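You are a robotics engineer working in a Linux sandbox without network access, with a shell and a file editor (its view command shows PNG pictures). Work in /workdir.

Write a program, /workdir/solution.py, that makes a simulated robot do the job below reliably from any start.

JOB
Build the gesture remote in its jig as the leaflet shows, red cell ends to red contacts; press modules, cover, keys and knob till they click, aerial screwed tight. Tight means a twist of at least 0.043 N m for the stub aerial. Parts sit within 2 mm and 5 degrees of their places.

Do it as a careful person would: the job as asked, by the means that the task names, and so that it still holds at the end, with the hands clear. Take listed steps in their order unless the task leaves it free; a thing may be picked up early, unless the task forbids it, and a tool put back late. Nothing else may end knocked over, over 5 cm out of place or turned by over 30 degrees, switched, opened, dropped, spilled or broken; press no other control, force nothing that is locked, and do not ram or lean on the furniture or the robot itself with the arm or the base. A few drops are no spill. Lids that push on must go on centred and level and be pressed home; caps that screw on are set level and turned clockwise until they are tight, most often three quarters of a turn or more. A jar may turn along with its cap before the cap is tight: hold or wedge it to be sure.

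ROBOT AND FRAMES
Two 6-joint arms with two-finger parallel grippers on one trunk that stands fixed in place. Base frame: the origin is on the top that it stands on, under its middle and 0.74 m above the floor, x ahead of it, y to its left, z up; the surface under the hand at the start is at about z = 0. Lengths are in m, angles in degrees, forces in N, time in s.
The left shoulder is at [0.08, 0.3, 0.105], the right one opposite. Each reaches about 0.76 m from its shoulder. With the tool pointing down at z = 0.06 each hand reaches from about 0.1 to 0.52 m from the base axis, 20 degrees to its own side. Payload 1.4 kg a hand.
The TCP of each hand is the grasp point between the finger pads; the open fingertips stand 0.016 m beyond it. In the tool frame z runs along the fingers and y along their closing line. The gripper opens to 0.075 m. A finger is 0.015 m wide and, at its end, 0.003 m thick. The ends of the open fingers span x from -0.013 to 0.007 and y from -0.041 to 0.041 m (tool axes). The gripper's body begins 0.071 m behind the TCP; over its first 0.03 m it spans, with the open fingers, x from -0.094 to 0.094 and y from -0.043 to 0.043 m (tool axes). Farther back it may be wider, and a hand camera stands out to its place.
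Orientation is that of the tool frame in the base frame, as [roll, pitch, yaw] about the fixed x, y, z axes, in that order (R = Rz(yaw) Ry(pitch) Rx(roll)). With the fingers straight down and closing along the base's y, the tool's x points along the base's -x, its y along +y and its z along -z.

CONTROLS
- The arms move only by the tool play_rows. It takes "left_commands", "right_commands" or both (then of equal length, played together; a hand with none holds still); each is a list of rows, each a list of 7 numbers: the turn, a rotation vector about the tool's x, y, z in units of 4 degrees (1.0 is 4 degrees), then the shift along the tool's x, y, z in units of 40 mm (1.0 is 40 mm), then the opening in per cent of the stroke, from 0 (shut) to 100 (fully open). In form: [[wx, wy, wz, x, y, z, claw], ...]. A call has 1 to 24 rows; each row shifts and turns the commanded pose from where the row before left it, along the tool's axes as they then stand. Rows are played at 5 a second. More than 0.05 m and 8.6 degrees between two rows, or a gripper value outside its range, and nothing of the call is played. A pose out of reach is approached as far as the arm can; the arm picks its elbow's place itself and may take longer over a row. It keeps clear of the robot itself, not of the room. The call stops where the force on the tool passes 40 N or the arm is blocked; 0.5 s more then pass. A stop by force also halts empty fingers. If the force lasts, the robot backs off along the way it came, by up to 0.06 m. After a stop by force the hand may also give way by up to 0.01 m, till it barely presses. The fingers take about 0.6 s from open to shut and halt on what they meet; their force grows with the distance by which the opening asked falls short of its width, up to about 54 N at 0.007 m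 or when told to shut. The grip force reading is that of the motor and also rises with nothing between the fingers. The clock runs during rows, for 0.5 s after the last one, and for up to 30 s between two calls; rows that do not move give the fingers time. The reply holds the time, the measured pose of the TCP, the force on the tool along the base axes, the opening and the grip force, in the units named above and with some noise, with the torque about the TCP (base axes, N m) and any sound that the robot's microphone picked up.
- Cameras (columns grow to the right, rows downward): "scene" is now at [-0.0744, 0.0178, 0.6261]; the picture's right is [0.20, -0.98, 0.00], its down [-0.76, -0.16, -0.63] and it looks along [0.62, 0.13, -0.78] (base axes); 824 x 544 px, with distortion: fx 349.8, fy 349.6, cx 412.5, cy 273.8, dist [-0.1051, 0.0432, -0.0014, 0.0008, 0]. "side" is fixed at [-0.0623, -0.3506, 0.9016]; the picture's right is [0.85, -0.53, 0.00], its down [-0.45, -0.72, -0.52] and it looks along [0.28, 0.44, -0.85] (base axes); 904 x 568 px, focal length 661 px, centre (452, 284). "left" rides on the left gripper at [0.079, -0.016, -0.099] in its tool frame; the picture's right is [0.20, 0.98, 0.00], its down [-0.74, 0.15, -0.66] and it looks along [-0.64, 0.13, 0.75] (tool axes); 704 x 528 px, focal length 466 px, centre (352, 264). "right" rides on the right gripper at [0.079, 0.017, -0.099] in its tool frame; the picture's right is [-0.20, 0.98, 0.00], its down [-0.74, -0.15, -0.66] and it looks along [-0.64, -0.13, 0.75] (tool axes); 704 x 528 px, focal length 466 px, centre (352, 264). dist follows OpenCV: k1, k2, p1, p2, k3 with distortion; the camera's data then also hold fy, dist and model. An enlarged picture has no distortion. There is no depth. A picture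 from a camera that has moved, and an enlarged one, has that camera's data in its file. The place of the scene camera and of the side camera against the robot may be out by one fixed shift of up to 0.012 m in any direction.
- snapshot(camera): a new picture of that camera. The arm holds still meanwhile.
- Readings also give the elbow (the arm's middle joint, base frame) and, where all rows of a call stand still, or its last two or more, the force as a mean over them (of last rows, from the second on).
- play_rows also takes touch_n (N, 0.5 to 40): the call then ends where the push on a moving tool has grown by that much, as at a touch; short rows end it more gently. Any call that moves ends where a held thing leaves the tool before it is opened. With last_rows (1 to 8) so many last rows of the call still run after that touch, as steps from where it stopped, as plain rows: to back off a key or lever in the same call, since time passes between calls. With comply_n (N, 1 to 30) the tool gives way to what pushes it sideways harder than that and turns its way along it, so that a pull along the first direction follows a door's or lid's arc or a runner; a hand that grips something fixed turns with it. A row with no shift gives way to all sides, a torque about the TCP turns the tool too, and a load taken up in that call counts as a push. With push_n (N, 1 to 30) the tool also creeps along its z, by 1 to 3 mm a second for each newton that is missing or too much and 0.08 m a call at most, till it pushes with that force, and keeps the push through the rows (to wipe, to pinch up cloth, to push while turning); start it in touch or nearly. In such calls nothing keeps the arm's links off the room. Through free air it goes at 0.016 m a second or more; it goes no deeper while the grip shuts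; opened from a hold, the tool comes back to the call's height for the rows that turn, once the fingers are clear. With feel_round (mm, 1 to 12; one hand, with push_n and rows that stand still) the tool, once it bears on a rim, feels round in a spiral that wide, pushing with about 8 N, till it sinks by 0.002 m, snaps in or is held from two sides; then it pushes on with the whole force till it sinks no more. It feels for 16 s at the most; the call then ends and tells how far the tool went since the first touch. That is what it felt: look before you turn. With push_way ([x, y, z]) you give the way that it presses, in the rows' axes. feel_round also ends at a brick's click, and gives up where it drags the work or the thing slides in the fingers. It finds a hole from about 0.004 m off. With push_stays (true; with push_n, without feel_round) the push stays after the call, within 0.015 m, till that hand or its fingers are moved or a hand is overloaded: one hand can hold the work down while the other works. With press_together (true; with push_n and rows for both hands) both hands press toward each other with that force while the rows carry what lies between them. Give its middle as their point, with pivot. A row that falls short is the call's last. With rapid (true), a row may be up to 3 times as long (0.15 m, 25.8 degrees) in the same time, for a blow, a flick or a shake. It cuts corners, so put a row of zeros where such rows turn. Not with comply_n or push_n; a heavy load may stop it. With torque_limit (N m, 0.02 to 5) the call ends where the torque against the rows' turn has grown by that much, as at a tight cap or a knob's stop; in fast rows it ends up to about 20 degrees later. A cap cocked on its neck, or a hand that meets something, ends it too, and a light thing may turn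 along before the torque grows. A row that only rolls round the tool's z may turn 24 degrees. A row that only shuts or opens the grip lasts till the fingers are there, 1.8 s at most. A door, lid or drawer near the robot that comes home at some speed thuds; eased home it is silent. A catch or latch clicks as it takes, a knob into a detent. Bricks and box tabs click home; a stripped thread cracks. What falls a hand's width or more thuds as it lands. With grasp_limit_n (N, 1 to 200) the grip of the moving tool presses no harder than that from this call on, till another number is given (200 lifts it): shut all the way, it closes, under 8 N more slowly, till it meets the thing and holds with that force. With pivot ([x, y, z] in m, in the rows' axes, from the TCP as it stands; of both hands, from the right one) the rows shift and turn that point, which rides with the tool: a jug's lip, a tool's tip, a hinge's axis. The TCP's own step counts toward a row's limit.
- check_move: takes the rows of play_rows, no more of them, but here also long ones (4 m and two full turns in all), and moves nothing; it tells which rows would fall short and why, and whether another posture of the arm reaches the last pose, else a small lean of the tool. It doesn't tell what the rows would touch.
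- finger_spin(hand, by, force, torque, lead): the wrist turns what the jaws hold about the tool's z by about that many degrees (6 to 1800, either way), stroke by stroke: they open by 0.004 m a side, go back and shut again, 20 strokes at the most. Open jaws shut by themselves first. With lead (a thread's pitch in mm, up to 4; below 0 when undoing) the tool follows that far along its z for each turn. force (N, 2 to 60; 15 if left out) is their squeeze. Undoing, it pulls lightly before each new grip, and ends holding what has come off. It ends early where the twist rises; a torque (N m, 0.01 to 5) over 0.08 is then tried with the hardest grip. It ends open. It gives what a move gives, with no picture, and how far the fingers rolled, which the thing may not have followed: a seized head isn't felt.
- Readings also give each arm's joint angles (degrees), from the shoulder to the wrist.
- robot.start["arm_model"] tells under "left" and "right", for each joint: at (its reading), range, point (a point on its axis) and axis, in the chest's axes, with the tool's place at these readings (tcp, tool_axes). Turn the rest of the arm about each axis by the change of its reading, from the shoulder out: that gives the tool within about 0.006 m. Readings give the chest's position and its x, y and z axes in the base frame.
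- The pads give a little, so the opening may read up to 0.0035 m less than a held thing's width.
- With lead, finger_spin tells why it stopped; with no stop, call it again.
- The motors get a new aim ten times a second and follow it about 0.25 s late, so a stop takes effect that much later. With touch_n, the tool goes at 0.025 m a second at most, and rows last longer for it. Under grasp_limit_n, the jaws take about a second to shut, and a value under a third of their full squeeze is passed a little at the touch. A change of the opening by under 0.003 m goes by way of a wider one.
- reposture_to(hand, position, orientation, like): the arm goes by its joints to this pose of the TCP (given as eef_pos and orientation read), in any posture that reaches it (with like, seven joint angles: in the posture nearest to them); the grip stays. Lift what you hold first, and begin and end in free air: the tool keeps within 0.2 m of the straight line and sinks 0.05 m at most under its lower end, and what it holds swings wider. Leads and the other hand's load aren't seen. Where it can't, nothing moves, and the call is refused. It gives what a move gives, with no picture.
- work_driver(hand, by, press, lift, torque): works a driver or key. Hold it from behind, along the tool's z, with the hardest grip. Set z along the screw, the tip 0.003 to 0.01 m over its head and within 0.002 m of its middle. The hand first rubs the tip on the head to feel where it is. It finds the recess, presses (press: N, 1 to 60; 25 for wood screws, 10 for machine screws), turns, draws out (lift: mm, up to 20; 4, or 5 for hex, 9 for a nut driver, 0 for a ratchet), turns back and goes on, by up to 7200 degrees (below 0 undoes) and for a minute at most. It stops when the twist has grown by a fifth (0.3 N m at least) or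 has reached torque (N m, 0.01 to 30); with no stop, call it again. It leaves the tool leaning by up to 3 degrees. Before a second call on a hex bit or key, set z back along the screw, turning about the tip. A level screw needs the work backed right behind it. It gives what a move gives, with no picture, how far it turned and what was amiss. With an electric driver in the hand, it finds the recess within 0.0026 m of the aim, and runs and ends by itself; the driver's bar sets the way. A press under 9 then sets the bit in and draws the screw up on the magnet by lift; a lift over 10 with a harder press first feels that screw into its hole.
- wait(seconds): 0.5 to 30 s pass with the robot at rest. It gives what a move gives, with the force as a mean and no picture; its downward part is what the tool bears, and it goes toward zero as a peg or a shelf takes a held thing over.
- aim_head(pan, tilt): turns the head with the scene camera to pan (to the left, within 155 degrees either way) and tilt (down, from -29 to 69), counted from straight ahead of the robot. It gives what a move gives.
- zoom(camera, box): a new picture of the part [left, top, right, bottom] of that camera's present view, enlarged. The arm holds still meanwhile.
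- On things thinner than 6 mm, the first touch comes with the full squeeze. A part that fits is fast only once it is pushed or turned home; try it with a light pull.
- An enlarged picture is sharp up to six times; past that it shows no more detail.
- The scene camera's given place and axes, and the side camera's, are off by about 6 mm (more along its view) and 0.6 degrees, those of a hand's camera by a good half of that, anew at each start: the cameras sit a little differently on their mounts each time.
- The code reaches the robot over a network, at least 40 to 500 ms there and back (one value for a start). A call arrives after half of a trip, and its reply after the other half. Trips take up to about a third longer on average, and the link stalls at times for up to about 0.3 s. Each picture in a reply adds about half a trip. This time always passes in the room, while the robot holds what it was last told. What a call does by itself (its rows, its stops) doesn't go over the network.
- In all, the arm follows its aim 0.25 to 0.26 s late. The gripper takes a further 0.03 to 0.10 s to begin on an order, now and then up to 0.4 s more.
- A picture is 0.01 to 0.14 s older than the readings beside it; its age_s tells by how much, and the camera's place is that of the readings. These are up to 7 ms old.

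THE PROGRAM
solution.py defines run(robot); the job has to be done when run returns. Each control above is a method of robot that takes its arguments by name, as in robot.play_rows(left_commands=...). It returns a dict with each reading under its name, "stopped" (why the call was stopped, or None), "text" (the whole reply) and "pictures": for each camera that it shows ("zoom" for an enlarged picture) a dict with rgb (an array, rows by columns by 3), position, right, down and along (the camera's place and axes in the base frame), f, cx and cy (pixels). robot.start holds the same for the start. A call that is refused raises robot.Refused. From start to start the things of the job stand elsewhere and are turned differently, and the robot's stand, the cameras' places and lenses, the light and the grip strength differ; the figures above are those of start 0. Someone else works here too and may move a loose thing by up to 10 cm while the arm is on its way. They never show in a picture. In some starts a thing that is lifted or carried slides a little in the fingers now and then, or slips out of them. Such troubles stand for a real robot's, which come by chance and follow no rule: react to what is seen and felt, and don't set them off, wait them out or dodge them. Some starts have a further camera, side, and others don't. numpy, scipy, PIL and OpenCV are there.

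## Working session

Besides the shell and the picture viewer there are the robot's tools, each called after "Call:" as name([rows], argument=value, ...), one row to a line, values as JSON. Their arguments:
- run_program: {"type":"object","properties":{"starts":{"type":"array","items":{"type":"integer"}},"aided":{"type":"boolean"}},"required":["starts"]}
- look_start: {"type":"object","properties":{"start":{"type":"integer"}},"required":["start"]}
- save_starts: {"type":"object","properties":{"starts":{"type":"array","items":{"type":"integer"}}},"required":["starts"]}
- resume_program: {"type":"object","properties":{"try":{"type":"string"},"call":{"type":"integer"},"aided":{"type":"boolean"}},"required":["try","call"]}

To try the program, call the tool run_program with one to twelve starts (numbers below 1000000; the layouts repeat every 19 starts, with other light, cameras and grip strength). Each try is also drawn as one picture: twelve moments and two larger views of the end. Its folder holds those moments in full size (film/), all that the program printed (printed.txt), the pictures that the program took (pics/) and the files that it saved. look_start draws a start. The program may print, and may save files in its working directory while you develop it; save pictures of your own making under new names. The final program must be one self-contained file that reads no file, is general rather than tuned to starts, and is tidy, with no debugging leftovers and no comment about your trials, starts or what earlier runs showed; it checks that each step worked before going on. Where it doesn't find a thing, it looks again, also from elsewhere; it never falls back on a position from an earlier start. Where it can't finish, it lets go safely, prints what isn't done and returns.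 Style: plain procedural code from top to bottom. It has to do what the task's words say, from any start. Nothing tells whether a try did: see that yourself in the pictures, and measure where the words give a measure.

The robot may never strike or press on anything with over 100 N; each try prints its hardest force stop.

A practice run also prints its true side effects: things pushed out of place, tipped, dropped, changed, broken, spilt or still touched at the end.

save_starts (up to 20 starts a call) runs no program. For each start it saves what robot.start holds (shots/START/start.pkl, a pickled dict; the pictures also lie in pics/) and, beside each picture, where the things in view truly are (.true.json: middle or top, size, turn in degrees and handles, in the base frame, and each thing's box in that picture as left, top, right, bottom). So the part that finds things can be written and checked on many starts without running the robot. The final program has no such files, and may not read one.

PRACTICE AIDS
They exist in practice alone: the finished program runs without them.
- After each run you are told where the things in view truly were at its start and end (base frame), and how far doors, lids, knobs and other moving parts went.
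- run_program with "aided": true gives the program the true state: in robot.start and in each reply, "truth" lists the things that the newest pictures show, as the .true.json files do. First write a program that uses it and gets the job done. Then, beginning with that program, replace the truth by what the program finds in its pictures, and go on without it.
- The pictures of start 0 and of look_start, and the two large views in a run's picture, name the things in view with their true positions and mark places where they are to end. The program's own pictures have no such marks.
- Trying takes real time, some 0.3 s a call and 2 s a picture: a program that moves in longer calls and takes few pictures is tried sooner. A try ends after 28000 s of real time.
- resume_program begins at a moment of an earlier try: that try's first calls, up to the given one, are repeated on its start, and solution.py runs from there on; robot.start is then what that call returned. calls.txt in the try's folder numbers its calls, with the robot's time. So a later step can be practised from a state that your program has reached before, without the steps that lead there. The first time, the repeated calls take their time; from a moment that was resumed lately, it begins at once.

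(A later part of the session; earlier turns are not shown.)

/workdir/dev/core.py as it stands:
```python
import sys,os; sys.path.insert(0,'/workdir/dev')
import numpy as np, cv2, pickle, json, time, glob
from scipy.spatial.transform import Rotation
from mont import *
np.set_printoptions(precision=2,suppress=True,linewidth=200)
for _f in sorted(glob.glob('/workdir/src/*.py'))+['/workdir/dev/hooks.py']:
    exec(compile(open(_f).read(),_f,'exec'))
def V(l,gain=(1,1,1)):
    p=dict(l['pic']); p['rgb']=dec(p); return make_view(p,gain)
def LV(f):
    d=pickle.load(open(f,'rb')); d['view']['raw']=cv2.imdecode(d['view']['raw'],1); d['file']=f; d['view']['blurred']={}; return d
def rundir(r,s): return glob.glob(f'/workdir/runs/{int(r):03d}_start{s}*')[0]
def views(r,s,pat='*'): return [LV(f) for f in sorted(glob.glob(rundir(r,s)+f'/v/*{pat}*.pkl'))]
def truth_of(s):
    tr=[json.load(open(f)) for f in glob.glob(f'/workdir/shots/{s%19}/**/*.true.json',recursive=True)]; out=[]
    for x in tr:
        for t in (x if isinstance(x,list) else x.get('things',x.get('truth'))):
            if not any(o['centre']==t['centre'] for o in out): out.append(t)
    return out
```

```bash
cd /workdir && cat src/60_plan.py src/70_skills.py src/90_run.py
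```

```text
# ---------------------------------------------------------------- choosing grips

PICK_GAP, RELEASE_GAP, CELL_DROP = 2.5 * MM, 2.0 * MM, 5 * MM
CELL_DIP, CORNERED, ROUGH, STROKE = 8, 11, 12, 80


def goal_of(job, part):
    return job['bench'] @ part['place']


def release_pose(job, part):
    """Where a part is let go: in its place; but a cell a little higher and flat end down, as its cradle has no room for fingers."""
    return goal_of(job, part) @ (pose(CELL_DROP * UP, turn(ASIDE, -CELL_DIP)) if part['kind'] == 'cell' else np.eye(4))


def in_remote(job, part):
    """Whether a loose part lies in or on the remote."""
    return part['T'] is not None and np.all(np.abs(carry(inverse(job['bench']) @ part['T'], part['shape']['middle'])[:2]) < [0.09, 0.058])


def levelled(part, T):
    """The same pose of a round part, turned about its axis so that its y lies level."""
    if len(part['turns']) < 12:
        return T
    axis = unit(rotation_vector(part['turns'][1, :3, :3]))
    trials = T @ pose(R=turn(axis, np.arange(360.0)))
    return trials[trials[:, 2, 2 if part['kind'] == 'cell' else 0].argmax()] if abs(T[2, :3] @ axis) < 0.9 else T


def screwing_strain(arm, T, stud):
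    """The strain of a clockwise stroke about the stud that begins at the tool poses T."""
    swings = pose(stud) @ pose(R=turn(UP, -np.linspace(-6, STROKE, 4))) @ pose(-stud)
    return strain(arm, swings[:, None] @ T, 0.012).max(0)


def shunning(part, T):
    """The cost of tool poses that are like those tried in vain on this part."""
    return sum(2.5 * np.exp(-(mm / 10) ** 2 - (degrees / 25) ** 2) for mm, degrees in (apart(T, tried) for tried in part['shunned']))


def grip_costs(job, part, T, fitting, inertia=1):
    """For each arm and each grip: the least cost of taking it with the part at T, and the pose of the part that it goes with.

    The greater the inertia, the more it counts that a hand is already there.
    """
    charts = surroundings(job, carry(T, part['shape']['middle']), part)
    alike = T @ part['turns']
    tools = alike[:, None] @ part['grips']
    usable = ((angle_between(tools[..., :3, 2], -UP) < (32 if fitting else 52)) & (np.abs(tools[..., 2, 1]) < 0.55)
              & (part['fitting'] | (not fitting)))
    costs = np.full((2,) + usable.shape, np.inf)
    screwing = fitting and part['kind'] == 'aerial'
    costs[:, usable] = [(screwing_strain(arm, tools[usable], T[:3, 3]) if screwing else strain(arm, tools[usable]))
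                        + 6 * tools[usable][:, 2, 1] ** 2 for arm in job['arms']]
    usable = np.isfinite(costs).any(0)
    costs[:, usable] += crowding(charts, tools[usable], np.broadcast_to(part['widths'], usable.shape)[usable],
                                 RELEASE_GAP if fitting else PICK_GAP)
    if not fitting:
        for arm, cost in zip(job['arms'], costs):
            mm, degrees = apart(tools[usable], hand_pose(arm))
            cost[usable] += inertia * (np.minimum(degrees / 60, 0.5) + 0.3 * (mm > 120))
        costs[:, usable] += shunning(part, tools[usable])
    return costs.min(1), alike[costs.argmin(1)]


def fittings(job, part):
    if 'fittings' not in part:
        part['fittings'] = grip_costs(job, part, release_pose(job, part), True)
    return part['fittings']


def free_spots(job, part, arms):
    """Places on the mat or the table with room to put a part down, handy for the arms; and the headings that fit there."""
    shape, centre = part['shape'], np.array([0.3, 0.0])
    chart = widened(height_map(fixed_things(job) + loose_things(job, part), centre, 0.55, 0.004), 0.008)
    spots = np.stack(np.meshgrid(np.arange(0.12, 0.5, 0.015), np.arange(-0.4, 0.41, 0.015), [0.0]), -1).reshape(-1, 3)
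    inside = within_mat(job, spots) / MM
    spots[:, 2] = np.where(inside > 0, MAT_TOP, 0.0)
    reach = sum(((np.linalg.norm(spots - arm['foot'], axis=1) - 0.3) / 0.08) ** 2 for arm in arms) + 1.0 * (inside < 0)
    spots, reach = spots[np.abs(inside) > 28], reach[np.abs(inside) > 28]
    found = []
    for margin in (0.03, 0.018, 0.008):
        if shape['radius'] < 0.05:
            half = np.array([1, 1]) * (shape['radius'] + margin)
        else:
            half = shape['high'][:2] + margin / 3
        footprint = np.stack(np.meshgrid(*[np.linspace(-h, h, int(h / 0.006) + 2) for h in half], [0.0]), -1).reshape(-1, 3)
        footprint = footprint[np.linalg.norm(footprint, axis=1) <= (half[0] if shape['radius'] < 0.05 else 1)]
        footprints = carry(turns_about(UP, 24 if shape['radius'] >= 0.05 else 1), footprint)
        for index in np.argsort(reach)[:500]:
            if all(np.linalg.norm(spots[index] - other[0]) > 0.035 for other in found):
                fits = (heights_at(chart, footprints + spots[index]) < spots[index, 2] + 0.5 * MM).all(1)
                if fits.any():
                    found.append((spots[index], np.resize(fits, 24), (0.03 - margin) * 60))
                    if len(found) % 3 == 0:
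                        break
    return found


def tipping(part, up):
    """For the upward directions in a part's frame: how far it would topple, and how far from upright it would then lie."""
    rests = carry(part['turns'], part['rests'])
    if len(part['turns']) > 12:
        axis = unit(rotation_vector(part['turns'][1, :3, :3]))
        off = np.abs(angle_between(up, axis)[..., None] - angle_between(part['rests'], axis))
    else:
        off = angle_between(up[..., None, None, :], rests).min(-2)
    return off.min(-1), angle_between(part['rests'], UP)[off.argmin(-1)]


def put_downs(part, picks):
    """The best ways to set a part down level with the fingers, as near upright as can be: cost, grip, pitch, height, tilt."""
    grip, pitch = [a.ravel() for a in np.meshgrid(np.flatnonzero(np.isfinite(picks)), np.arange(-50, 51, 5.0))]
    tools = tool_pose(np.zeros(3), 0, pitch)
    parts = tools @ inverse(part['grips'][grip])
    topple, tilt = tipping(part, parts[:, 2, :3])
    keep = topple <= {'key': 26, 'knob': 31, 'module': 22, 'cell': 26}.get(part['kind'], 2)
    if part['kind'] == 'module':
        on_long_side = (np.abs(parts[:, 2, 0]) < 0.3) & (-0.38 < parts[:, 2, 2]) & (parts[:, 2, 2] < 0.71)
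        keep &= on_long_side | (tilt < 1) | (tilt > 179) | (part['costs'][grip] >= ROUGH)
    grip, pitch, tools, parts, topple, tilt = [a[keep] for a in (grip, pitch, tools, parts, topple, tilt)]
    resting = -carry(parts, part['shape']['corners'])[..., 2].min(1)
    height = np.maximum(resting, 1.5 * MM - carry(tools, HAND[:, :3])[..., 2].min(1))
    cost = (picks[grip] + part['costs'][grip] + (topple / 14) ** 2 + (height - resting) / MM + (pitch / 35) ** 2
            + np.where(tilt > 1, 6 + tilt / 12, 0))
    cost[height - resting > (3.5 if part['kind'] != 'aerial' else 0.5) * MM] = np.inf
    chosen, kinds = [], set()
    for i in np.argsort(cost):
        kind = (pitch[i] // 10, tilt[i], tuple(np.round(part['grips'][grip[i], :3, 1])))
        if np.isfinite(cost[i]) and kind not in kinds and len(chosen) < 10:
            kinds.add(kind)
            chosen.append((cost[i] - (pitch[i] / 35) ** 2, grip[i], pitch[i], height[i], tilt[i]))
    return chosen


def onward_cost(job, part, T, places):
    """The cost of fitting a part from each of the upright poses, leaving aside what lies near it."""
    best = np.full(len(T), np.inf)
    for arm, costs in zip(job['arms'], places + part['costs']):
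        grips = [g for g in np.argsort(costs)[:12] if np.isfinite(costs[g])]
        if grips:
            tools = (T[:, None] @ part['turns'][::max(1, len(part['turns']) // 4)])[:, :, None] @ part['grips'][grips]
            best = np.minimum(best, (strain(arm, tools) + costs[grips]).min((1, 2)))
    return best


def add_rough_grips(part):
    """Last resorts for a part that lies awkwardly: pinch it from above any way round, and let it turn in the fingers."""
    corners, grips = carry(part['T'], part['shape']['corners']) / MM, []
    narrowest = np.ptp(corners @ turn(UP, np.arange(180.0)), axis=1)[:, 1].argmin()
    for off in range(-75, 91, 15):
        R = turn(UP, narrowest + off)
        low, high = (corners @ R).min(0), (corners @ R).max(0)
        length, width, _ = high - low
        if width < 62:
            slides = np.outer([0, -0.17, 0.17] + [-0.35, 0.35] * (off == 0), length * R[:, 0])
            grips += grips_across(R @ (low + high) / 2, R[:, 1], width, (1, 3), slides, range(-30, 31, 15), ROUGH + width / 3, False)
    for key, column in zip(('grips', 'widths', 'costs', 'fitting'), zip(*grips)):
        part[key] = np.concatenate([part[key], inverse(part['T']) @ column if key == 'grips' else column])
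    del part['fittings']


def plan_part(job, part, inertia=1):
    """Choose arm and grip to take a part with, and where it goes then: home, or down again for a better grip; or None.

    A part that went amiss in the open remote is rather laid aside, so that what lies under it can be checked.
    """
    (places, goals), (picks, poses) = fittings(job, part), grip_costs(job, part, levelled(part, part['T']), False, inertia)
    costs = picks + 1.5 * places + part['costs'] + 12 * (in_remote(job, part) and len(lying_free(job)) > 0)
    a, g = np.unravel_index(costs.argmin(), costs.shape)
    best = {'cost': costs[a, g], 'arm': job['arms'][a], 'grip': g, 'from': poses[a, g], 'to': goals[a, g], 'home': True}
    fitter = job['arms'][places.min(1).argmin()]
    for a, arm in enumerate(job['arms']):
        if best['cost'] < picks[a].min() + 1.5 * places.min() + 3:
            continue
        ways = put_downs(part, picks[a])
        for spot, fits, squeeze in free_spots(job, part, [arm, fitter]) if ways else []:
            charts = surroundings(job, spot, part)
            for cost, g, pitch, height, tilt in ways:
                tools = tool_pose(spot + height * UP, np.arange(0, 360, 15.0), pitch)
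                tools[:, :2, 3] += spot[:2] - carry(tools @ inverse(part['grips'][g]), part['shape']['middle'][None])[:, 0, :2]
                laid = tools @ inverse(part['grips'][g])
                costs = cost + 3 + squeeze + strain(arm, tools) + crowding(charts, tools, np.full(24, part['widths'][g]), PICK_GAP)
                costs[~fits[np.round(heading(laid[:, :3, 0]) / 15).astype(int) % 24]] = np.inf
                if costs.min() > best['cost']:
                    continue
                if tilt < 1:
                    righted = pose(laid[:, :3, 3], np.array([turn_between(T[:3, 2], UP) @ T[:3, :3] for T in laid]))
                    costs += onward_cost(job, part, righted, 1.5 * places)
                else:
                    costs += 1.5 * places.min() + 3 * (tools[:, :3, 0] @ unit(spot - arm['foot'])) ** 2
                if costs.min() < best['cost']:
                    best = {'cost': costs.min(), 'arm': arm, 'grip': g, 'from': poses[a, g], 'to': laid[costs.argmin()],
                            'home': False}
    return best if np.isfinite(best['cost']) else None


def easiest_grip(job, part, T):
    return (grip_costs(job, part, T, False, 0)[0] + part['costs']).min()


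def plan_shove(job, part):
    """Choose how a fingertip slides a cornered part to where it is easier to grip; or None."""
    T, shape, level = levelled(part, part['T']), part['shape'], lowest(part, part['T'])
    most = min(easiest_grip(job, part, T), 28)
    if most < CORNERED or part['kind'] == 'aerial' or in_remote(job, part):
        return None
    middle, corners = carry(T, shape['middle']), carry(T, shape['corners'])
    before, after = surroundings(job, middle, None), surroundings(job, middle, part)
    near = widened(height_map([(shape, T)], middle, 0.22, MM), 8 * MM)
    facing, pitch, lean, finger = [a.ravel() for a in np.meshgrid(np.arange(0, 360, 15.0), (-30, -20, -10, 10), (-20, 0, 20), (-1, 0, 1))]
    hands = tool_pose(np.zeros(3), facing, pitch, lean) @ pose(np.outer(finger, -0.0385 * ASIDE) - [1.5 * MM, 0, FINGERTIP])
    openings, moves, best = 0.075 * np.abs(finger), [], None
    for move in np.concatenate([turn(UP, np.arange(0, 360, 20.0)) @ AHEAD * length for length in (0.04, 0.07, 0.1)]):
        passed = corners + np.linspace(0.2, 1, 6)[:, None, None] * move
        if (np.all(heights_at(after[3][0], passed) < passed[..., 2] + 3 * MM) and on_table(job, middle + 2 * move)
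                and within_mat(job, middle + move) * np.sign(level - MAT_TOP / 2) > 0.025):
            moves.append((easiest_grip(job, part, shifted(T, move)) + 4, move))
    for cost, move in sorted(moves, key=lambda pair: pair[0]):
        across = np.cross(UP, unit(move))
        for off in (0, -0.25, 0.25, -0.45, 0.45) if cost < most else []:
            line = middle + off * np.ptp(corners @ across) * across - np.arange(0, 0.13, MM)[:, None] * unit(move)
            firsts = shifted(hands, np.r_[line[np.flatnonzero(heights_at(near, line))[-1], :2], level + 6 * MM])
            room = crowding(before, firsts, openings, 0.0) + shunning(part, firsts)
            which = np.flatnonzero(room < 9)
            way = np.stack([shifted(firsts[which], share * move) for share in (0, 0.35, 0.7, 1.1)])
            room = np.max([room[which]] + [crowding(after, tools, openings[which], 0.0) for tools in way[1:]], 0)
            for arm in job['arms'] if len(which) else []:
                costs = cost + 3 * abs(off) + room + np.maximum(strain(arm, way).max(0), strain(arm, shifted(way[0], 0.03 * UP), 0))
                if costs.min() < most:
                    most, i = costs.min(), costs.argmin()
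                    best = {'arm': arm, 'opening': openings[which[i]], 'first': way[0, i], 'move': move}
                    best['cost'] = most  #DEV
                    if 'verbose' in job: print(most.round(1), cost.round(1), off, np.round(move / MM), room[i], facing[which[i]], pitch[which[i]], lean[which[i]], finger[which[i]], np.round(body_gap(arm, joints_to_reach(arm, np.r_[way[:, i], [shifted(way[0, i], 0.03 * UP)]])) / MM), np.round(line[np.flatnonzero(heights_at(near, line))[-1], :2] / MM))  #DEV
    return best
# ---------------------------------------------------------------- taking, carrying and setting down

GRIP_FORCE = 40


def look_at(job, arm, part):
    """Measure a loose part from the hand; that it lies on mat or table also tells the hand's height. False if it is not there."""
    shape = part['shape']
    before = part['T']  #DEV
    middle, big = carry(part['T'], shape['middle']), shape['radius'] > 0.05
    view = take_view(job, arm['side']) if big else take_view(job, arm['side'], middle, 0.06 + shape['radius'])
    set_exposure(job, view)
    locate_hand(job, arm, view, [2.0, 2.0, 0.2], 0.1)
    if big:
        found = max((refine(job, view, part, part['T'], tilt, (0, -3, 3)) for tilt in (1.5, 5)), key=lambda one: one['share'])
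        found = found if found['share'] > 0.25 and found['fill'] > 0.3 else None
    else:
        found = search(job, view, part, project(view, middle), 0.022) or by_outline(job, view, part)
    log_view(job, 'look ' + part['name'], view, [(shape, found['T'])] if found else [], name=part['name'], before=before)  #DEV
    log(job, 'look', part['name'], found and (found['share'], found['fill']), found and (carry(found['T'], shape['middle']) - middle) / MM, found and angle_between(found['T'][:3, 2], UP), found and lowest(part, found['T']) / MM)  #DEV
    part['T'] = found['T'] if found else None
    if found:
        shift = way_to_ground(view, part, part['T'])
        part['T'], arm['fix'] = shifted(part['T'], shift), shifted(arm['fix'], 0.7 * shift)
    return found is not None


def widest_gap(job, part, T, width, gaps):
    """The first of the gaps, in mm beside a part, that leaves the fingers clear of other things; else the last."""
    charts = surroundings(job, T[:3, 3], part)
    return MM * next((gap for gap in gaps if crowding(charts, T[None], np.array([width]), gap * MM)[0] < 1), gaps[-1])


def let_go(job, arm, gap, rise=0.03):
    set_opening(arm, arm['held width'] + 2 * gap)
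    arm['held'] = None
    play(job, arm, [], 2)
    lift(job, arm, rise)


def look_again(job, part, swivel):
    """Measure a part that seems beyond any grip from near by; else the last measure stands, but it cannot lie in an arm's foot."""
    before, middle = part['T'], carry(part['T'], part['shape']['middle'])
    arm = min(job['arms'], key=lambda arm: abs(np.linalg.norm(middle - arm['foot']) - 0.35))
    take_turn(job, arm)
    set_opening(arm, 0.05)
    travel(job, arm, viewpoint(job, arm, middle, swivel))
    if not look_at(job, arm, part):
        part['T'] = before
    for foot in map(foot_of, job['arms']):
        away = np.r_[carry(part['T'], part['shape']['middle'])[:2] - foot, 0]
        part['T'] = shifted(part['T'], unit(away) * max(0.052 - np.linalg.norm(away), 0))


def shove(job, part, plan):
    """Slide a part aside with a fingertip, and see where it comes to lie."""
    arm, first, planned = plan['arm'], plan['first'], carry(part['T'], part['shape']['middle'])
    log(job, 'plan', part['name'], arm['side'], plan['cost'], 'shove', plan['move'] / MM, plan['opening'], first[:3, 3] / MM)  #DEV
    part['aimed at'] = [first]
    take_turn(job, arm)
    set_opening(arm, plan['opening'])
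    travel(job, arm, above(arm, first, 0.03))
    if not look_at(job, arm, part):
        raise RuntimeError('the %s is not where it was' % part['name'])
    off = (carry(part['T'], part['shape']['middle']) - planned) * [1, 1, 0]
    if np.linalg.norm(off) < 0.025:
        part['T'], arm['fix'] = shifted(part['T'], -off), shifted(arm['fix'], -off)
        if sink(job, arm, first, (28, 22, 14, 7, 0), 0.8):
            glide(job, arm, shifted(first, 1.1 * plan['move']), stride=0.005, touch_n=15)
            log(job, 'shoved', miss(arm, first))  #DEV
            part['T'] = shifted(part['T'], 0.8 * MM * miss(arm, first) * [1, 1, 0])
        lift(job, arm, 0.035)
        look_at(job, arm, part)


def hover(job, part):
    """Plan a grip unlike those tried before, and bring the hand over the part till what it sees no longer changes the plan."""
    looked = None
    part['shunned'] += part.pop('aimed at', [])
    for count in range(6):
        plan = plan_part(job, part, 10 if count > 2 else 1)
        if plan is None and count == 0:
            log(job, 'plan', part['name'], 'none', carry(part['T'], part['shape']['middle']) / MM, angle_between(part['T'][:3, 2], UP))  #DEV
            look_again(job, part, 50 * (part['tries'] % 3 - 1))
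            plan = plan_part(job, part)
        if (plan is None or plan['cost'] > CORNERED) and part['tries'] % 4 and (way_out := plan_shove(job, part)):
            shove(job, part, way_out)
            raise RuntimeError('the %s was cornered' % part['name'])
        if plan is None:
            add_rough_grips(part)
            plan = plan_part(job, part)
        if plan is None:
            raise RuntimeError('no way to grip the %s' % part['name'])
        arm, target = plan['arm'], plan['from'] @ part['grips'][plan['grip']]
        rise = max(0.03, carry(part['T'], part['shape']['corners'])[:, 2].max() + 0.015 - (target[2, 3] - FINGERTIP))
        mm, degrees = apart(hand_pose(arm), above(arm, target, rise))
        log(job, 'plan', part['name'], arm['side'], plan['cost'], plan['home'], 'tilt', angle_between(target[:3, 2], -UP), mm, degrees, 'rough' * int(part['costs'][plan['grip']] >= ROUGH), '' if plan['home'] else ('to', carry(plan['to'], part['shape']['middle']) / MM, angle_between(plan['to'][:3, 2], UP)))  #DEV
        part['aimed at'] = [target]
        if looked is arm and mm < 20 and degrees < 25:
            return plan, target, rise
        take_turn(job, arm)
        set_opening(arm, part['widths'][plan['grip']] + 0.012)
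        travel(job, arm, above(arm, target, rise))
        if not look_at(job, arm, part):
            raise RuntimeError('the %s is not where it was' % part['name'])
        looked = arm
    raise RuntimeError('found no steady way to grip the %s' % part['name'])


def pick_up(job, part):
    """Take a part, and give the plan for it."""
    plan, target, rise = hover(job, part)
    arm, width = plan['arm'], part['widths'][plan['grip']]
    gap = widest_gap(job, part, target, width, (5, 3.5, 2.5))
    set_opening(arm, width + 2 * gap)
    settle(job, arm, above(arm, target, rise), 2.0, 1)
    unladen = arm['borne']
    free = sink(job, arm, target, (rise / MM - 8, 14, 9, 4, 0), 0.8)
    for _ in range(2):
        if free and 1.5 < miss(arm, target)[2] < (6 if arm['borne'] < unladen else 2.6):
            free = sink(job, arm, target, [0], 0.8)
    if np.linalg.norm(miss(arm, target)) > 3.5:
        lift(job, arm, 0.03)
        raise RuntimeError('the fingers did not get round the %s' % part['name'])
    arm['claw'], arm['held width'] = 0.0, width
    play(job, arm, [], 3, grasp_limit_n=GRIP_FORCE)
    log(job, 'grip', width / MM, arm['opening'] / MM, miss(arm, target), 'gap', gap / MM)  #DEV
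    if part['costs'][plan['grip']] >= ROUGH:
        arm['held width'] = np.clip(arm['opening'], part['widths'].min(), width)
    if not -4 * MM < arm['opening'] - arm['held width'] < 2.5 * MM:
        arm['held width'] = max(width, arm['opening'])
        let_go(job, arm, gap)
        raise RuntimeError('the fingers missed the %s' % part['name'])
    off = carry(inverse(hand_pose(arm)), target[:3, 3]) * [1, 0, 1]
    arm['held'], arm['in hand'], arm['taken at'] = part, pose(off) @ inverse(part['grips'][plan['grip']]), hand_pose(arm)
    arm['taken level'], part['T'], part['fast'] = lowest(part, part['T']), None, False
    lift(job, arm, 0.03)
    return plan


def look_in_hand(job, arm, mm=2.0):
    """Measure how the held part lies in the fingers; where it may have slid, search more widely.

    The distance of a small part shows only roughly in its size, so what the grip told of it still counts.
    """
    part = arm['held']
    shape, big = part['shape'], part['shape']['radius'] > 0.05
    middle = carry(hand_pose(arm) @ arm['in hand'], shape['middle'])
    view = take_view(job, arm['side'], None if big else middle, 0.028 + 1.6 * shape['radius'])
    hand, others, size, fits = hand_pose(arm), bench_things(job), view['f'] / 0.14 * MM, []
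    pads, axes = carry(hand, 0.012 * UP), np.kron(np.eye(2), hand[:3, :3])
    for slide, pitch in [(mm, 0)] + [(4.0, pitch) for pitch in (0, -12, 12, -25, 25, -40, 40)]:
        if not fits or fits[0][1] < 0.45:
            guess = nudged(hand @ arm['in hand'], np.r_[0, 0, 0, hand[:3, 1] * np.radians(pitch / (1 + 2 * big))], pads)
            weights = weights_from(axes @ spread([slide, 0.8, slide], [1.5, 2 * slide, 1.5]) @ axes.T, pads - guess[:3, 3])
            T = coarse_align(view, shape, guess, others, int(2.5 * slide * size))
            fits.append(fit_edges([view], shape, T, others, guess, weights, [max(2, int(r * size)) for r in (1.8, 1.0, 0.5, 0.4)]))
    T, share, _ = max(fits, key=lambda fit: fit[1] * edge_length(view, shape, fit[0], others) * (1 if fit is fits[0] else 0.85))
    log(job, 'in hand', part['name'], share, difference(inverse(hand) @ T, arm['in hand']) * DEV_UNITS, 'w', arm['opening'] / MM, np.array([100 * fit[1] for fit in fits[:8 * (len(fits) > 1)]]))  #DEV
    log_view(job, 'hand ' + part['name'], view, [(shape, T)] + view['in front'])  #DEV
    if share > 0.22:
        moved, sight = carry(T, shape['middle']) - carry(hand @ arm['in hand'], shape['middle']), unit(middle - view['T'][:3, 3])
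        doubt = 0.5 * (not big and np.linalg.norm(np.cross(moved, sight)) < 2.5 * MM)
        arm['in hand'] = inverse(hand) @ shifted(T, -doubt * (moved @ sight) * sight)


def set_down(job, arm, T, level):
    """Set the held part down with the tool at about T, on a surface at that level."""
    part = arm['held']
    travel(job, arm, above(arm, T, 0.03))
    look_in_hand(job, arm)
    T = shifted(T, UP * (level - lowest(part, T @ arm['in hand'])))
    if sink(job, arm, T, (20, 13, 6), 1.0):
        glide(job, arm, T, touch_n=6)
    part['T'] = hand_pose(arm) @ arm['in hand']
    let_go(job, arm, widest_gap(job, part, hand_pose(arm), arm['held width'], (6, 4, 2.5)))
    look_at(job, arm, part)


def put_back(job):
    """Set whatever a hand still holds down where it was taken from."""
    for arm in job['arms']:
        if arm['held'] is not None:
            set_down(job, arm, arm['taken at'], arm['taken level'])


# ---------------------------------------------------------------- the job

MOST_TRIES, MOST_STEPS = 12, 100


def make_job(robot):
    start, parts = robot.start, make_parts()
    job = {'robot': robot, 'arms': [make_arm(start, side) for side in ('left', 'right')], 'parts': parts, 'at work': parts[0],
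           'stirred': False,
           'eyes': {name: {'picture': picture, 'gain': None, 'fix': np.eye(4)} for name, picture in start['pictures'].items()}}
    update_bench(job)
    return job


def get_ready(job):
    """Find the jig, swing the arms aside, find the parts and calibrate the arms."""
    for pan in (None, 0, 25, -25):
        if pan is not None:
            aim_head(job, pan)
        if find_bench(job):
            break
    else:
        raise RuntimeError('the jig was not found')
    mark_out(job)
    for arm in job['arms']:
        q = joints_for(arm, arm['read'])
        raised = lifted(arm, q[None], 0.2, np.array([0.02]))[0]
        way = np.vstack([np.linspace(q, raised, 6), np.linspace(raised, joints_for(arm, rest_pose(arm, arm['rest'])), 24)])
        play(job, arm, rows_through(arm, thinned(forward(arm, way))))
        arm['parked'] = arm['rest']
    aim_head(job, heading(job['bench'][:3, 3]) / 2)
    find_bench(job)
    survey(job, job['parts'])
    for arm in job['arms']:
        calibrate_arm(job, arm)
    checkpoint(job, 'calibrated')  #DEV


def handle(job, part):
    """Take a part once: to its place, or to where it can be gripped better."""
    put_back(job)
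    job['at work'] = part
    if part['T'] is None:
        seek(job, part)
    if look_over(job, part):
        return
    job['stirred'] |= bool(in_remote(job, part))
    plan = pick_up(job, part)
    tool = plan['to'] @ part['grips'][plan['grip']]
    if plan['home']:
        stirred, job['stirred'] = job['stirred'], True
        fit_part(job, plan['arm'], tool)
        job['stirred'] = stirred or not part['done']
    else:
        set_down(job, plan['arm'], tool, lowest(part, plan['to']))


def next_part(job):
    """The part to work on, in the leaflet's order, or None. After a mishap in the remote, what lies free in it is checked again."""
    left = [part for part in job['parts'] if not part['done']]
    if job['stirred'] and not any(in_remote(job, part) or part is arm['held'] for part in left for arm in job['arms']):
        job['stirred'] = False
        for part in lying_free(job):
            part['done'], part['T'] = False, goal_of(job, part)
        update_bench(job)
        return next_part(job)
    return min((part for part in left if part['kind'] == left[0]['kind']), default=None,
               key=lambda part: (part['tries'] // 3, not in_remote(job, part)))


def build(job):
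    """Work through the leaflet's steps; one that cannot be finished ends the work."""
    for _ in range(MOST_STEPS):
        part = next_part(job)
        if part is None:
            return
        if part['tries'] >= MOST_TRIES:
            raise RuntimeError('gave up on the %s' % part['name'])
        part['tries'] += 1
        try:
            handle(job, part)
        except (RuntimeError, ValueError, job['robot'].Refused) as trouble:
            print('Trying again: %s.' % trouble)
            log_trouble(job, trouble)  #DEV
        part['tries'] *= not part['done']
        checkpoint(job, 'after ' + part['name'])  #DEV


def clear_away(job):
    """Leave both hands empty and clear of the work."""
    for _ in range(3):
        try:
            put_back(job)
            for arm in job['arms']:
                if 'rest' in arm:
                    park(job, arm)
            return
        except (RuntimeError, ValueError, job['robot'].Refused) as trouble:
            print('While clearing away: %s.' % trouble)


def run(robot):
    robot = Counting(robot)  #DEV
    job = make_job(robot)
    try:
        get_ready(job)
        build(job)
    except (RuntimeError, ValueError, robot.Refused) as trouble:
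        print('Stopped: %s.' % trouble)
        log_trouble(job, trouble)  #DEV
    clear_away(job)
    left = [part['name'] for part in job['parts'] if not part['done']]
    print('Not fitted: %s.' % ', '.join(left) if left else 'The remote is built.')
    log_end(job)  #DEV
```

```bash
cd /workdir && grep -n 'buzzer' runs/033_start143/log.txt | head -30 | cut -c1-200; cat dev/show.py; ls runs/033_start143 | head -20; ls runs/033_start143/views 2>/dev/null | wc -l
```

```text
13:   15    4   search buzzer [(87, 0.37, 0.68, 0), (87, 0.36, 0.7, 0), (140, 0.59, 0.77, 81), (112, 0.49, 0.71, 80), (86, 0.32, 0.74, 179), (70, 0.26, 0.69, 177)]
22:   15    7   search buzzer [(183, 0.19, 0.94, 1), (296, 0.49, 0.92, 1), (0, 0.0, 0.0, 180), (178, 0.21, 0.9, 178), (200, 0.24, 0.93, 179), (197, 0.25, 0.9, 82), (14, 0.0, 0.94, 80), (189, 0.24, 0.9
24:   15    7   search buzzer [(110, 0.39, 0.76, 0), (117, 0.42, 0.76, 0), (162, 0.58, 0.84, 81), (146, 0.54, 0.83, 83), (121, 0.45, 0.78, 177), (82, 0.28, 0.74, 179)]
363:  601   76   search buzzer [(69, 0.19, 0.43, 1), (58, 0.12, 0.44, 0), (72, 0.11, 0.52, 81), (74, 0.15, 0.5, 83), (83, 0.18, 0.53, 179), (76, 0.19, 0.47, 177)]
490:  787   88   search buzzer [(45, 0.29, 0.49, 0), (8, 0.18, 0.01, 0), (39, 0.23, 0.46, 80), (31, 0.24, 0.1, 82), (32, 0.16, 0.4, 0), (13, 0.14, 0.06, 0), (35, 0.16, 0.58, 80), (37, 0.21, 0.22, 79),
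503:  822   91   search buzzer [(35, 0.28, 0.6, 80), (24, 0.24, 0.16, 80), (26, 0.2, 0.27, 0), (47, 0.21, 0.36, 0), (31, 0.14, 0.42, 80), (26, 0.22, 0.08, 79)]
508:  836   92   search buzzer [(24, 0.16, 0.26, 0), (29, 0.22, 0.14, 0), (28, 0.08, 0.52, 179), (53, 0.3, 0.29, 179), (14, 0.13, 0.1, 81), (21, 0.1, 0.19, 79), (27, 0.07, 0.55, 0), (45, 0.26, 0.29, 0
509:  836   93   search buzzer [(0, 0.0, 0.92, 80), (8, 0.14, 0.03, 84), (74, 0.72, 0.88, 0), (9, 0.21, 0.01, 1)]
510:  836   93 found buzzer [317.4 -87.2 25.1] 0.07 0.72 0.88
512:  836   93 plan buzzer none [317.4 -87.2 25.2] 0.07
514:  840   94   search buzzer [(0, 0.0, 0.0, 0), (12, 0.2, 0.04, 1), (0, 0.0, 0.0, 80), (2, 0.22, -0.04, 81), (0, 0.0, 0.0, 80), (17, 0.28, 0.04, 78), (0, 0.0, 0.0, 0), (3, 0.16, -0.02, 1), (0, 0.0, 
515:  840   94 outline buzzer 0.00
516:  840   94   view 116 look buzzer
517:  840   94 look buzzer None None None None
518:  840   94 ERR 450 no way to grip the buzzer 
519:  840   94 checkpoint 450 after buzzer
520:  840   95 plan buzzer none [317.4 -87.2 25.2] 0.07
522:  847   96   search buzzer [(0, 0.0, 0.0, 0), (24, 0.19, 0.12, 1), (0, 0.0, 0.0, 0), (17, 0.14, 0.1, 1), (0, 0.0, 0.0, 80), (30, 0.16, 0.2, 78), (0, 0.0, 0.0, 80), (33, 0.18, 0.2, 75), (0, 0.0, 0.
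523:  847   96 outline buzzer 0.00
524:  847   96   view 117 look buzzer
525:  847   96 look buzzer None None None None
526:  847   97 ERR 453 no way to grip the buzzer 
527:  847   97 checkpoint 453 after buzzer
528:  847   97 plan buzzer none [317.4 -87.2 25.2] 0.07
530:  854   98   search buzzer [(0, 0.0, 0.0, 0), (-3, 0.15, -0.06, 1), (0, 0.0, 0.0, 80), (-3, 0.18, -0.06, 83), (0, 0.0, 0.0, 80), (7, 0.26, -0.01, 77), (0, 0.0, 0.0, 0), (0, 0.15, -0.03, 0), (0, 0.
531:  854   98   view 118 look buzzer
532:  854   98 look buzzer (0.68 0.60) [-1.0 -5.1 0.2] 5.32 17.43
533:  854  100 ERR 455 no way to grip the buzzer 
534:  854  100 checkpoint 455 after buzzer
535:  854  100 plan buzzer none [316.1 -92.2 26.0] 5.32
# usage: show.py run start n1,n2,.. [cols] [width]
from core import *
r,s=sys.argv[1:3]; ims=[];lab=[]
for n in sys.argv[3].split(','):
    for f in sorted(glob.glob(rundir(r,s)+('/v/%03d_*'%int(n) if n.isdigit() else f'/v/*{n}*'))):
        d=LV(f); ims.append(overlay(d['view'],d['things'])); lab.append(os.path.basename(f)[:-4])
mont(ims,cols=int(sys.argv[4]) if len(sys.argv)>4 else 3,w=int(sys.argv[5]) if len(sys.argv)>5 else 520,labels=lab)
calls.txt
cp
end_truth.json
end_zoom.jpg
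film
film.png
log.txt
pics
printed.txt
solution.py
v
0
```

```bash
cd /workdir && sed -n 36,75p src/55_find.py; cat dev/hooks.py
```

```text
    for arm in job['arms']:
        balls = arm_balls(arm, joints_for(arm, arm['read'])) / MM
        solids += [cone('any', x, y, z - 0.7 * r, z + 0.7 * r, 2.2 * r, sides=8) for (x, y, z), r in zip(balls, BALL_RADII / MM)]
        hands.append((make_shape(finger_solids(arm['opening']) + PALM), hand_pose(arm)))
    return outline_mask(view, robot_feet(job) + hands + [(make_shape(solids), np.eye(4))], 2)


def unexplained_patches(job, view):
    """Patches in a view that have a loose part's colour and are no known thing; small black ones come last."""
    shares = colour_shares(smooth_image(view))
    scale = view['f'] / max(view['T'][2, 3], 0.1)
    known, robot = outline_mask(view, loose_things(job), 3 * MM * scale + 1), robot_mask(job, view)
    built, patches = built_solids(job) + JIG, []
    for colour in {part['colour'] for part in job['parts'] if not part['done']}:
        same = [solid for solid in built if LOOKS_LIKE.get(solid[0], solid[0]) in (colour, 'any')
                or (solid[0], colour) == ('board', 'green')]
        likely = (shares[colour] + shares['green'] * (colour == 'board')) * ~known
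        if same:
            likely *= ~outline_mask(view, [(make_shape(same), job['bench'])], 2.5 * MM * scale + 1)
        mask = gaussian_filter(likely, (2.2 if colour in ('white', 'black') else 0.6) * MM * scale) > 0.5
        _, labels, stats, middles = cv2.connectedComponentsWithStats(mask.astype(np.uint8))
        on_robot = np.bincount(labels[robot], minlength=len(stats)) / stats[:, 4].clip(1)
        largest = max(part['shape']['radius'] for part in job['parts'] if part['colour'] == colour and not part['done'])
        for (_, _, wide, high, area), middle, share in zip(stats[1:], middles[1:], on_robot[1:]):
            point = at_height(view, middle, MAT_TOP)
            metres = carry(inverse(view['T']), point)[2] / view['f']
            if (on_table(job, point) and metres > 0 and 25 * MM ** 2 < area * metres ** 2 < 6 * largest ** 2
                    and (share < 0.25 or colour not in ('white', 'black'))):
                patches.append({'colour': colour, 'pixel': middle, 'point': point, 'size': max(wide, high) * metres,
                                'area': area * metres ** 2})
    return sorted(patches, key=lambda patch: (patch['colour'] in ('black', 'white') and patch['area'] < 0.002, -patch['area']))


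def evidence_maps(view, part, pixels, cell):
    """For each of a part's colours: how much the pixels speak for it and against the ground."""
    own = {LOOKS_LIKE.get(name, name) for name in part['shape']['colours']}
    shares = colour_shares(sample(smooth_image(view, max(0.5, 0.3 * cell)), pixels), own)
    ground = shares['mat'] + shares['wood']
    shares['board'] = shares['green'] = shares['board'] + shares['green']
    usable = in_picture(view, pixels, 1) & (sample(outline_mask(view, view['in front'], 2).astype(np.float32), pixels) < 0.5)
# dev-only logging
import os, pickle, time, json
DEV_UNITS = np.array([1000, 1000, 1000, 57.3, 57.3, 57.3])
def _fmt(x):
    if isinstance(x, np.ndarray): return '[' + ' '.join('%.1f' % v for v in x.ravel()) + ']'
    if isinstance(x, (float, np.floating)): return '%.2f' % x
    if isinstance(x, tuple): return '(' + ' '.join(_fmt(y) for y in x) + ')'
    return str(x)
def log(job, *a):
    with open('log.txt', 'a') as f: f.write('%5.0f %4.0f ' % (job.get('time', 0), time.process_time()) + ' '.join(_fmt(x) for x in a) + '\n')
def log_reply(job, r):
    job['time'] = r.get('time', job.get('time', 0))
    known = ('stopped', 'text', 'time', 'pictures', 'truth', 'chest position', 'chest axes', 'head pan, tilt', 'stops so far')
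    extra = {k: v for k, v in r.items() if k not in known and not k.startswith('stopped') and not k.startswith(('left_', 'right_')) and 'allow a turn' not in k and k != 'taken' and 'times; it has' not in k}
    if r.get('stopped') or extra:
        log(job, '  reply', job['robot'].n, (r.get('stopped') or '')[:110], extra or '', 'F', np.array(r.get('left_wrist_force', [])), np.array(r.get('right_wrist_force', [])))
def log_trouble(job, e):
    import traceback
    log(job, 'ERR', job['robot'].n, e, '' if type(e) is RuntimeError else traceback.format_exc())
def log_end(job):
    import resource
    log(job, 'END', job['robot'].n, [p['name'] for p in job['parts'] if not p['done']], 'MB', resource.getrusage(resource.RUSAGE_SELF).ru_maxrss // 1000)
    take = job['robot'].zoom(camera='scene', box=zoom_box(job, 'scene', carry(job['bench'], 0.04 * UP), 0.17)) if 'bench' in job else None
    if take: cv2.imwrite('end_zoom.jpg', take['pictures']['zoom']['rgb'][..., ::-1]); json.dump(take.get('truth', []), open('end_truth.json', 'w'))
def overlay(view,things,others=(),k=1,crop=None,gain=0.75,col=(0,255,255)):
    im=np.clip(view['raw']*view['gain'],0,255); im=(255*(im/255.)**gain).astype(np.uint8)
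    im=cv2.resize(im,None,fx=k,fy=k,interpolation=cv2.INTER_CUBIC); allp=[]
    for i,(sh,T) in enumerate(things):
        e=visible_edges(view,sh,T,list(others)+[t for j,t in enumerate(things) if j!=i]+[t for t in view['in front'] if t[0] is not sh],700)
        if e is None: continue
        P=(project(view,carry(T,e['points']))+.5)*k-.5; allp.append(P)
        for p,pl in zip(P,e['plain']): 
            x,y=np.round(p).astype(int); im[y:y+1+(k>2),x:x+1+(k>2)]=(255,0,255) if pl else col
    if crop and allp:
        P=np.vstack(allp); c=(P.min(0)+P.max(0))/2; h=max(np.ptp(P,axis=0))/2*crop
        im=cv2.getRectSubPix(im,(int(2*h),int(2*h)),tuple(map(float,c)))
    return im
def log_view(job, tag, view, things=(), **more):
    n = job['nview'] = job.get('nview', 0) + 1; os.makedirs('v', exist_ok=True)
    v = {**view, 'blurred': {}}; v['raw'] = cv2.imencode('.jpg', view['raw'], [cv2.IMWRITE_JPEG_QUALITY, 96, cv2.IMWRITE_JPEG_SAMPLING_FACTOR, cv2.IMWRITE_JPEG_SAMPLING_FACTOR_444])[1]
    state = [(p['name'], p['T'], p['done']) for p in job['parts']]
    pickle.dump(dict(tag=tag, view=v, things=list(things), bench=job.get('bench'), parts=state, **more), open('v/%03d_%s.pkl' % (n, tag.replace(' ', '_')), 'wb'))
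    log(job, '  view', n, tag)
class Counting:
    def __init__(self, robot, n=0): self._r = robot; self.n = n; self.start = robot.start; self.Refused = robot.Refused; self.last = None
    def __getattr__(self, k):
        f = getattr(self._r, k)
        def g(**kw):
            r = f(**kw); self.n += 1; self.last = r
            return r
        return g
def checkpoint(job, tag, extra=None):
    os.makedirs('cp', exist_ok=True); r = job['robot']; job['robot'] = None
    keep = [{k: p.pop(k) for k in ('grips', 'fittings', 'widths', 'costs', 'fitting') if k in p} for p in job['parts']]
    pics = {k: e['picture'] for k, e in job['eyes'].items()}
    for k, e in job['eyes'].items(): e['picture'] = {**pics[k], 'rgb': np.zeros(pics[k]['rgb'].shape[:2] + (0,), np.uint8)}
    pickle.dump((job, extra, r.n), open('cp/%04d_%s.pkl' % (r.n, tag.replace(' ', '_')), 'wb')); job['robot'] = r
    for p, k in zip(job['parts'], keep): p.update(k)
    for k, e in job['eyes'].items(): e['picture'] = pics[k]
    log(job, 'checkpoint', r.n, tag)
def restore(robot, f):
    job, extra, n = pickle.load(open(f, 'rb')); job['robot'] = Counting(robot, n)
    for p, q in zip(job['parts'], make_parts()):
        p.update({k: v for k, v in q.items() if k not in ('T', 'done', 'tries', 'fast', 'shunned')}); p.pop('fittings', None)
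    update_bench(job); return job, extra
def log_truth(job, part, arm=None):
    if 'truth' not in job['robot'].start: return
    m = carry(goal_of(job, part), part['shape']['middle'])
    if arm:
        view = take_view(job, arm['side'], m, 0.07); log_view(job, 'lowered ' + part['name'], view, [(part['shape'], goal_of(job, part))])
    ts = [t for t in job['robot'].last.get('truth', []) if tname(t) == part['name']]
    if ts:
        t = min(ts, key=lambda t: np.linalg.norm(t['centre'] - m))
        log(job, '   truth', part['name'], (np.array(t['centre']) - m) / MM, 'yaw', t['yaw'], 'tilt', t['tilt'], 'z', np.array(t['foot_top_z']) / MM - 18)
NAMES={'red-tipped cell':'cell','main board':'board','remote cover':'cover','speed knob':'knob'}
def tname(t): return NAMES.get(t['name'],t['name'].replace(' cap',''))
```

```bash
cd /workdir && sed -n 1,45p runs/033_start143/log.txt | cut -c1-170; echo ...; sed -n 480,512p runs/033_start143/log.txt | cut -c1-170
```

```text
    0    1 bench 0.66 [345.1 -37.5 24.2] -90.07
   12    2 bench 0.67 [349.9 -37.5 17.5] -90.10
   15    2   view 1 scan scene
   15    3   search cover [(22782, 0.83, 0.86, 0), (12937, 0.41, 0.87, 0), (8163, 0.24, 0.86, 11), (8316, 0.2, 0.87, 6), (7920, 0.19, 0.88, 6), (7446, 0.2, 0.81, 12)]
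   15    3 found cover [432.8 -291.7 34.1] 0.18 0.83 0.86
   15    3   search board [(186, 0.12, -0.0, 0)]
   15    3   search purple key [(411, 0.79, 0.87, 0), (319, 0.58, 0.86, 92), (339, 0.67, 0.81, 89), (372, 0.75, 0.82, 180)]
   15    4   search tilt module [(28, 0.14, 0.09, 0), (35, 0.13, 0.12, 90), (17, 0.08, 0.06, 64)]
   15    4 found purple key [346.6 -425.6 6.1] 0.14 0.79 0.87
   15    4   search green key [(346, 0.81, 0.96, 0), (251, 0.56, 0.95, 89), (302, 0.74, 0.9, 179), (248, 0.58, 0.9, 92)]
   15    4 found green key [345.2 -170.2 24.1] 0.21 0.81 0.96
   15    4   search aerial [(522, 0.6, 0.21, 91), (244, 0.37, 0.14, 91), (232, 0.33, 0.33, 0)]
   15    4   search buzzer [(87, 0.37, 0.68, 0), (87, 0.36, 0.7, 0), (140, 0.59, 0.77, 81), (112, 0.49, 0.71, 80), (86, 0.32, 0.74, 179), (70, 0.26, 0.69, 177)]
   15    4   view 2 close black
   15    5   search board [(8699, 0.54, 0.75, 0), (2022, 0.13, 0.38, 0)]
   15    5 found board [441.0 177.7 41.0] 0.15 0.54 0.75
   15    5   search red key [(53, 0.15, 0.42, 91), (55, 0.15, 0.41, 179), (49, 0.14, 0.38, 90), (50, 0.19, 0.34, 0)]
   15    6   search radio module [(10, 0.17, 0.03, 0), (300, 0.49, 0.67, 0), (305, 0.49, 0.68, 1), (291, 0.46, 0.68, 1)]
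   15    6   search cell [(62, 0.16, 0.14, 88), (54, 0.2, 0.36, 50)]
   15    6 found radio module [499.5 8.4 24.5] 1.26 0.49 0.68
   15    6   search aerial [(929, 0.72, 0.89, 0), (464, 0.4, 0.82, 93), (345, 0.3, 0.58, 90)]
   15    7   search buzzer [(183, 0.19, 0.94, 1), (296, 0.49, 0.92, 1), (0, 0.0, 0.0, 180), (178, 0.21, 0.9, 178), (200, 0.24, 0.93, 179), (197, 0.25, 0.9, 82), (14, 0.0,
   15    7   search aerial [(719, 0.7, 0.28, 91), (302, 0.4, 0.38, 0), (113, 0.17, 0.24, 91)]
   15    7   search buzzer [(110, 0.39, 0.76, 0), (117, 0.42, 0.76, 0), (162, 0.58, 0.84, 81), (146, 0.54, 0.83, 83), (121, 0.45, 0.78, 177), (82, 0.28, 0.74, 179)]
   15    7   view 3 close board
   15    8   search blue key [(59, 0.16, 0.41, 0), (74, 0.23, 0.57, 91), (112, 0.45, 0.55, 89), (59, 0.14, 0.43, 179)]
   15    8   search screen module [(1219, 0.61, 0.84, 39), (551, 0.33, 0.8, 105)]
   15    8 found screen module [176.9 -169.9 8.5] 39.39 0.61 0.84
   15    8   search red key [(279, 0.76, 0.82, 0), (125, 0.25, 0.78, 89), (116, 0.23, 0.75, 91), (227, 0.64, 0.75, 179)]
   15    9   search cell [(26, 0.15, 0.08, 41)]
   15    9 found red key [217.5 -117.1 24.0] 0.19 0.76 0.82
   15    9   search tilt module [(174, 0.5, 0.78, 1), (243, 0.68, 0.82, 5), (140, 0.45, 0.7, 0), (182, 0.52, 0.8, 4)]
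   15    9   search white key [(246, 0.74, 0.85, 0), (94, 0.21, 0.79, 91), (173, 0.54, 0.76, 180), (72, 0.16, 0.69, 90)]
   15    9 found white key [216.2 -264.9 24.1] 0.16 0.74 0.85
   15    9   view 4 close blue
   15   10   search knob [(818, 0.78, 0.9, 0), (718, 0.7, 0.87, 180), (315, 0.2, 0.86, 88), (351, 0.24, 0.86, 95)]
   15   10 found knob [165.2 211.6 8.2] 0.36 0.78 0.90
   15   11   search cell [(342, 0.4, 0.65, 0), (156, 0.15, 0.64, 0), (206, 0.35, 0.72, 36), (248, 0.42, 0.76, 26), (98, 0.15, 0.36, 17), (105, 0.08, 0.55, 27)]
   15   11   view 5 close orange
   15   11   search tilt module [(331, 0.48, 0.8, 1), (346, 0.51, 0.79, 3), (379, 0.58, 0.8, 4), (64, 0.07, 0.36, 0)]
   15   11 found tilt module [141.1 -58.7 7.5] 3.95 0.58 0.80
   15   11   search blue key [(89, 0.79, 0.38, 0), (89, 0.79, 0.38, 180), (42, 0.39, 0.39, 89), (28, 0.23, 0.4, 85)]
   15   12   view 6 close purple
   15   12   search blue key [(284, 0.77, 0.85, 0), (112, 0.2, 0.8, 89), (115, 0.23, 0.76, 93), (223, 0.63, 0.78, 180)]
   15   12 found blue key [214.7 -15.2 24.0] 0.03 0.77 0.85
...
  772   86   view 92 aim
  772   86 placed radio module [76.5 73.2 62.2] 0.47 [-0.0 0.1 0.4 0.5 2.0 -0.1] off 0.76
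  772   86   view 93 placed radio module
  772   86 DONE radio module fast True off 0.76
  772   86 checkpoint 403 after radio module
  772   86   view 94 scan left
  772   87   view 95 close black
  784   87   view 96 scan scene
  784   87   view 97 close black
  787   87   view 98 scan scene
  787   88   search buzzer [(45, 0.29, 0.49, 0), (8, 0.18, 0.01, 0), (39, 0.23, 0.46, 80), (31, 0.24, 0.1, 82), (32, 0.16, 0.4, 0), (13, 0.14, 0.06, 0), (35, 0.16, 0.58, 
  787   88   view 99 close black
  791   88   view 100 scan scene
  791   89   view 101 close black
  802   89   view 102 scan scene
  802   89   view 103 close black
  805   89   view 104 scan scene
  805   89   view 105 close black
  808   90   view 106 scan scene
  808   90   view 107 close black
  819   90   view 108 scan scene
  819   90   view 109 close black
  822   91   view 110 scan scene
  822   91   search buzzer [(35, 0.28, 0.6, 80), (24, 0.24, 0.16, 80), (26, 0.2, 0.27, 0), (47, 0.21, 0.36, 0), (31, 0.14, 0.42, 80), (26, 0.22, 0.08, 79)]
  822   91   view 111 close black
  826   91   view 112 scan scene
  826   92   view 113 close black
  836   92   view 114 scan right
  836   92   search buzzer [(24, 0.16, 0.26, 0), (29, 0.22, 0.14, 0), (28, 0.08, 0.52, 179), (53, 0.3, 0.29, 179), (14, 0.13, 0.1, 81), (21, 0.1, 0.19, 79), (27, 0.07, 0.
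  836   93   search buzzer [(0, 0.0, 0.92, 80), (8, 0.14, 0.03, 84), (74, 0.72, 0.88, 0), (9, 0.21, 0.01, 1)]
  836   93 found buzzer [317.4 -87.2 25.1] 0.07 0.72 0.88
  836   93   view 115 close black
  836   93 plan buzzer none [317.4 -87.2 25.2] 0.07
```

```bash
cd /workdir && python dev/show.py 33 143 96,100,104,108,112,114,115,3,1 3 620
```

```text
(no output)
```

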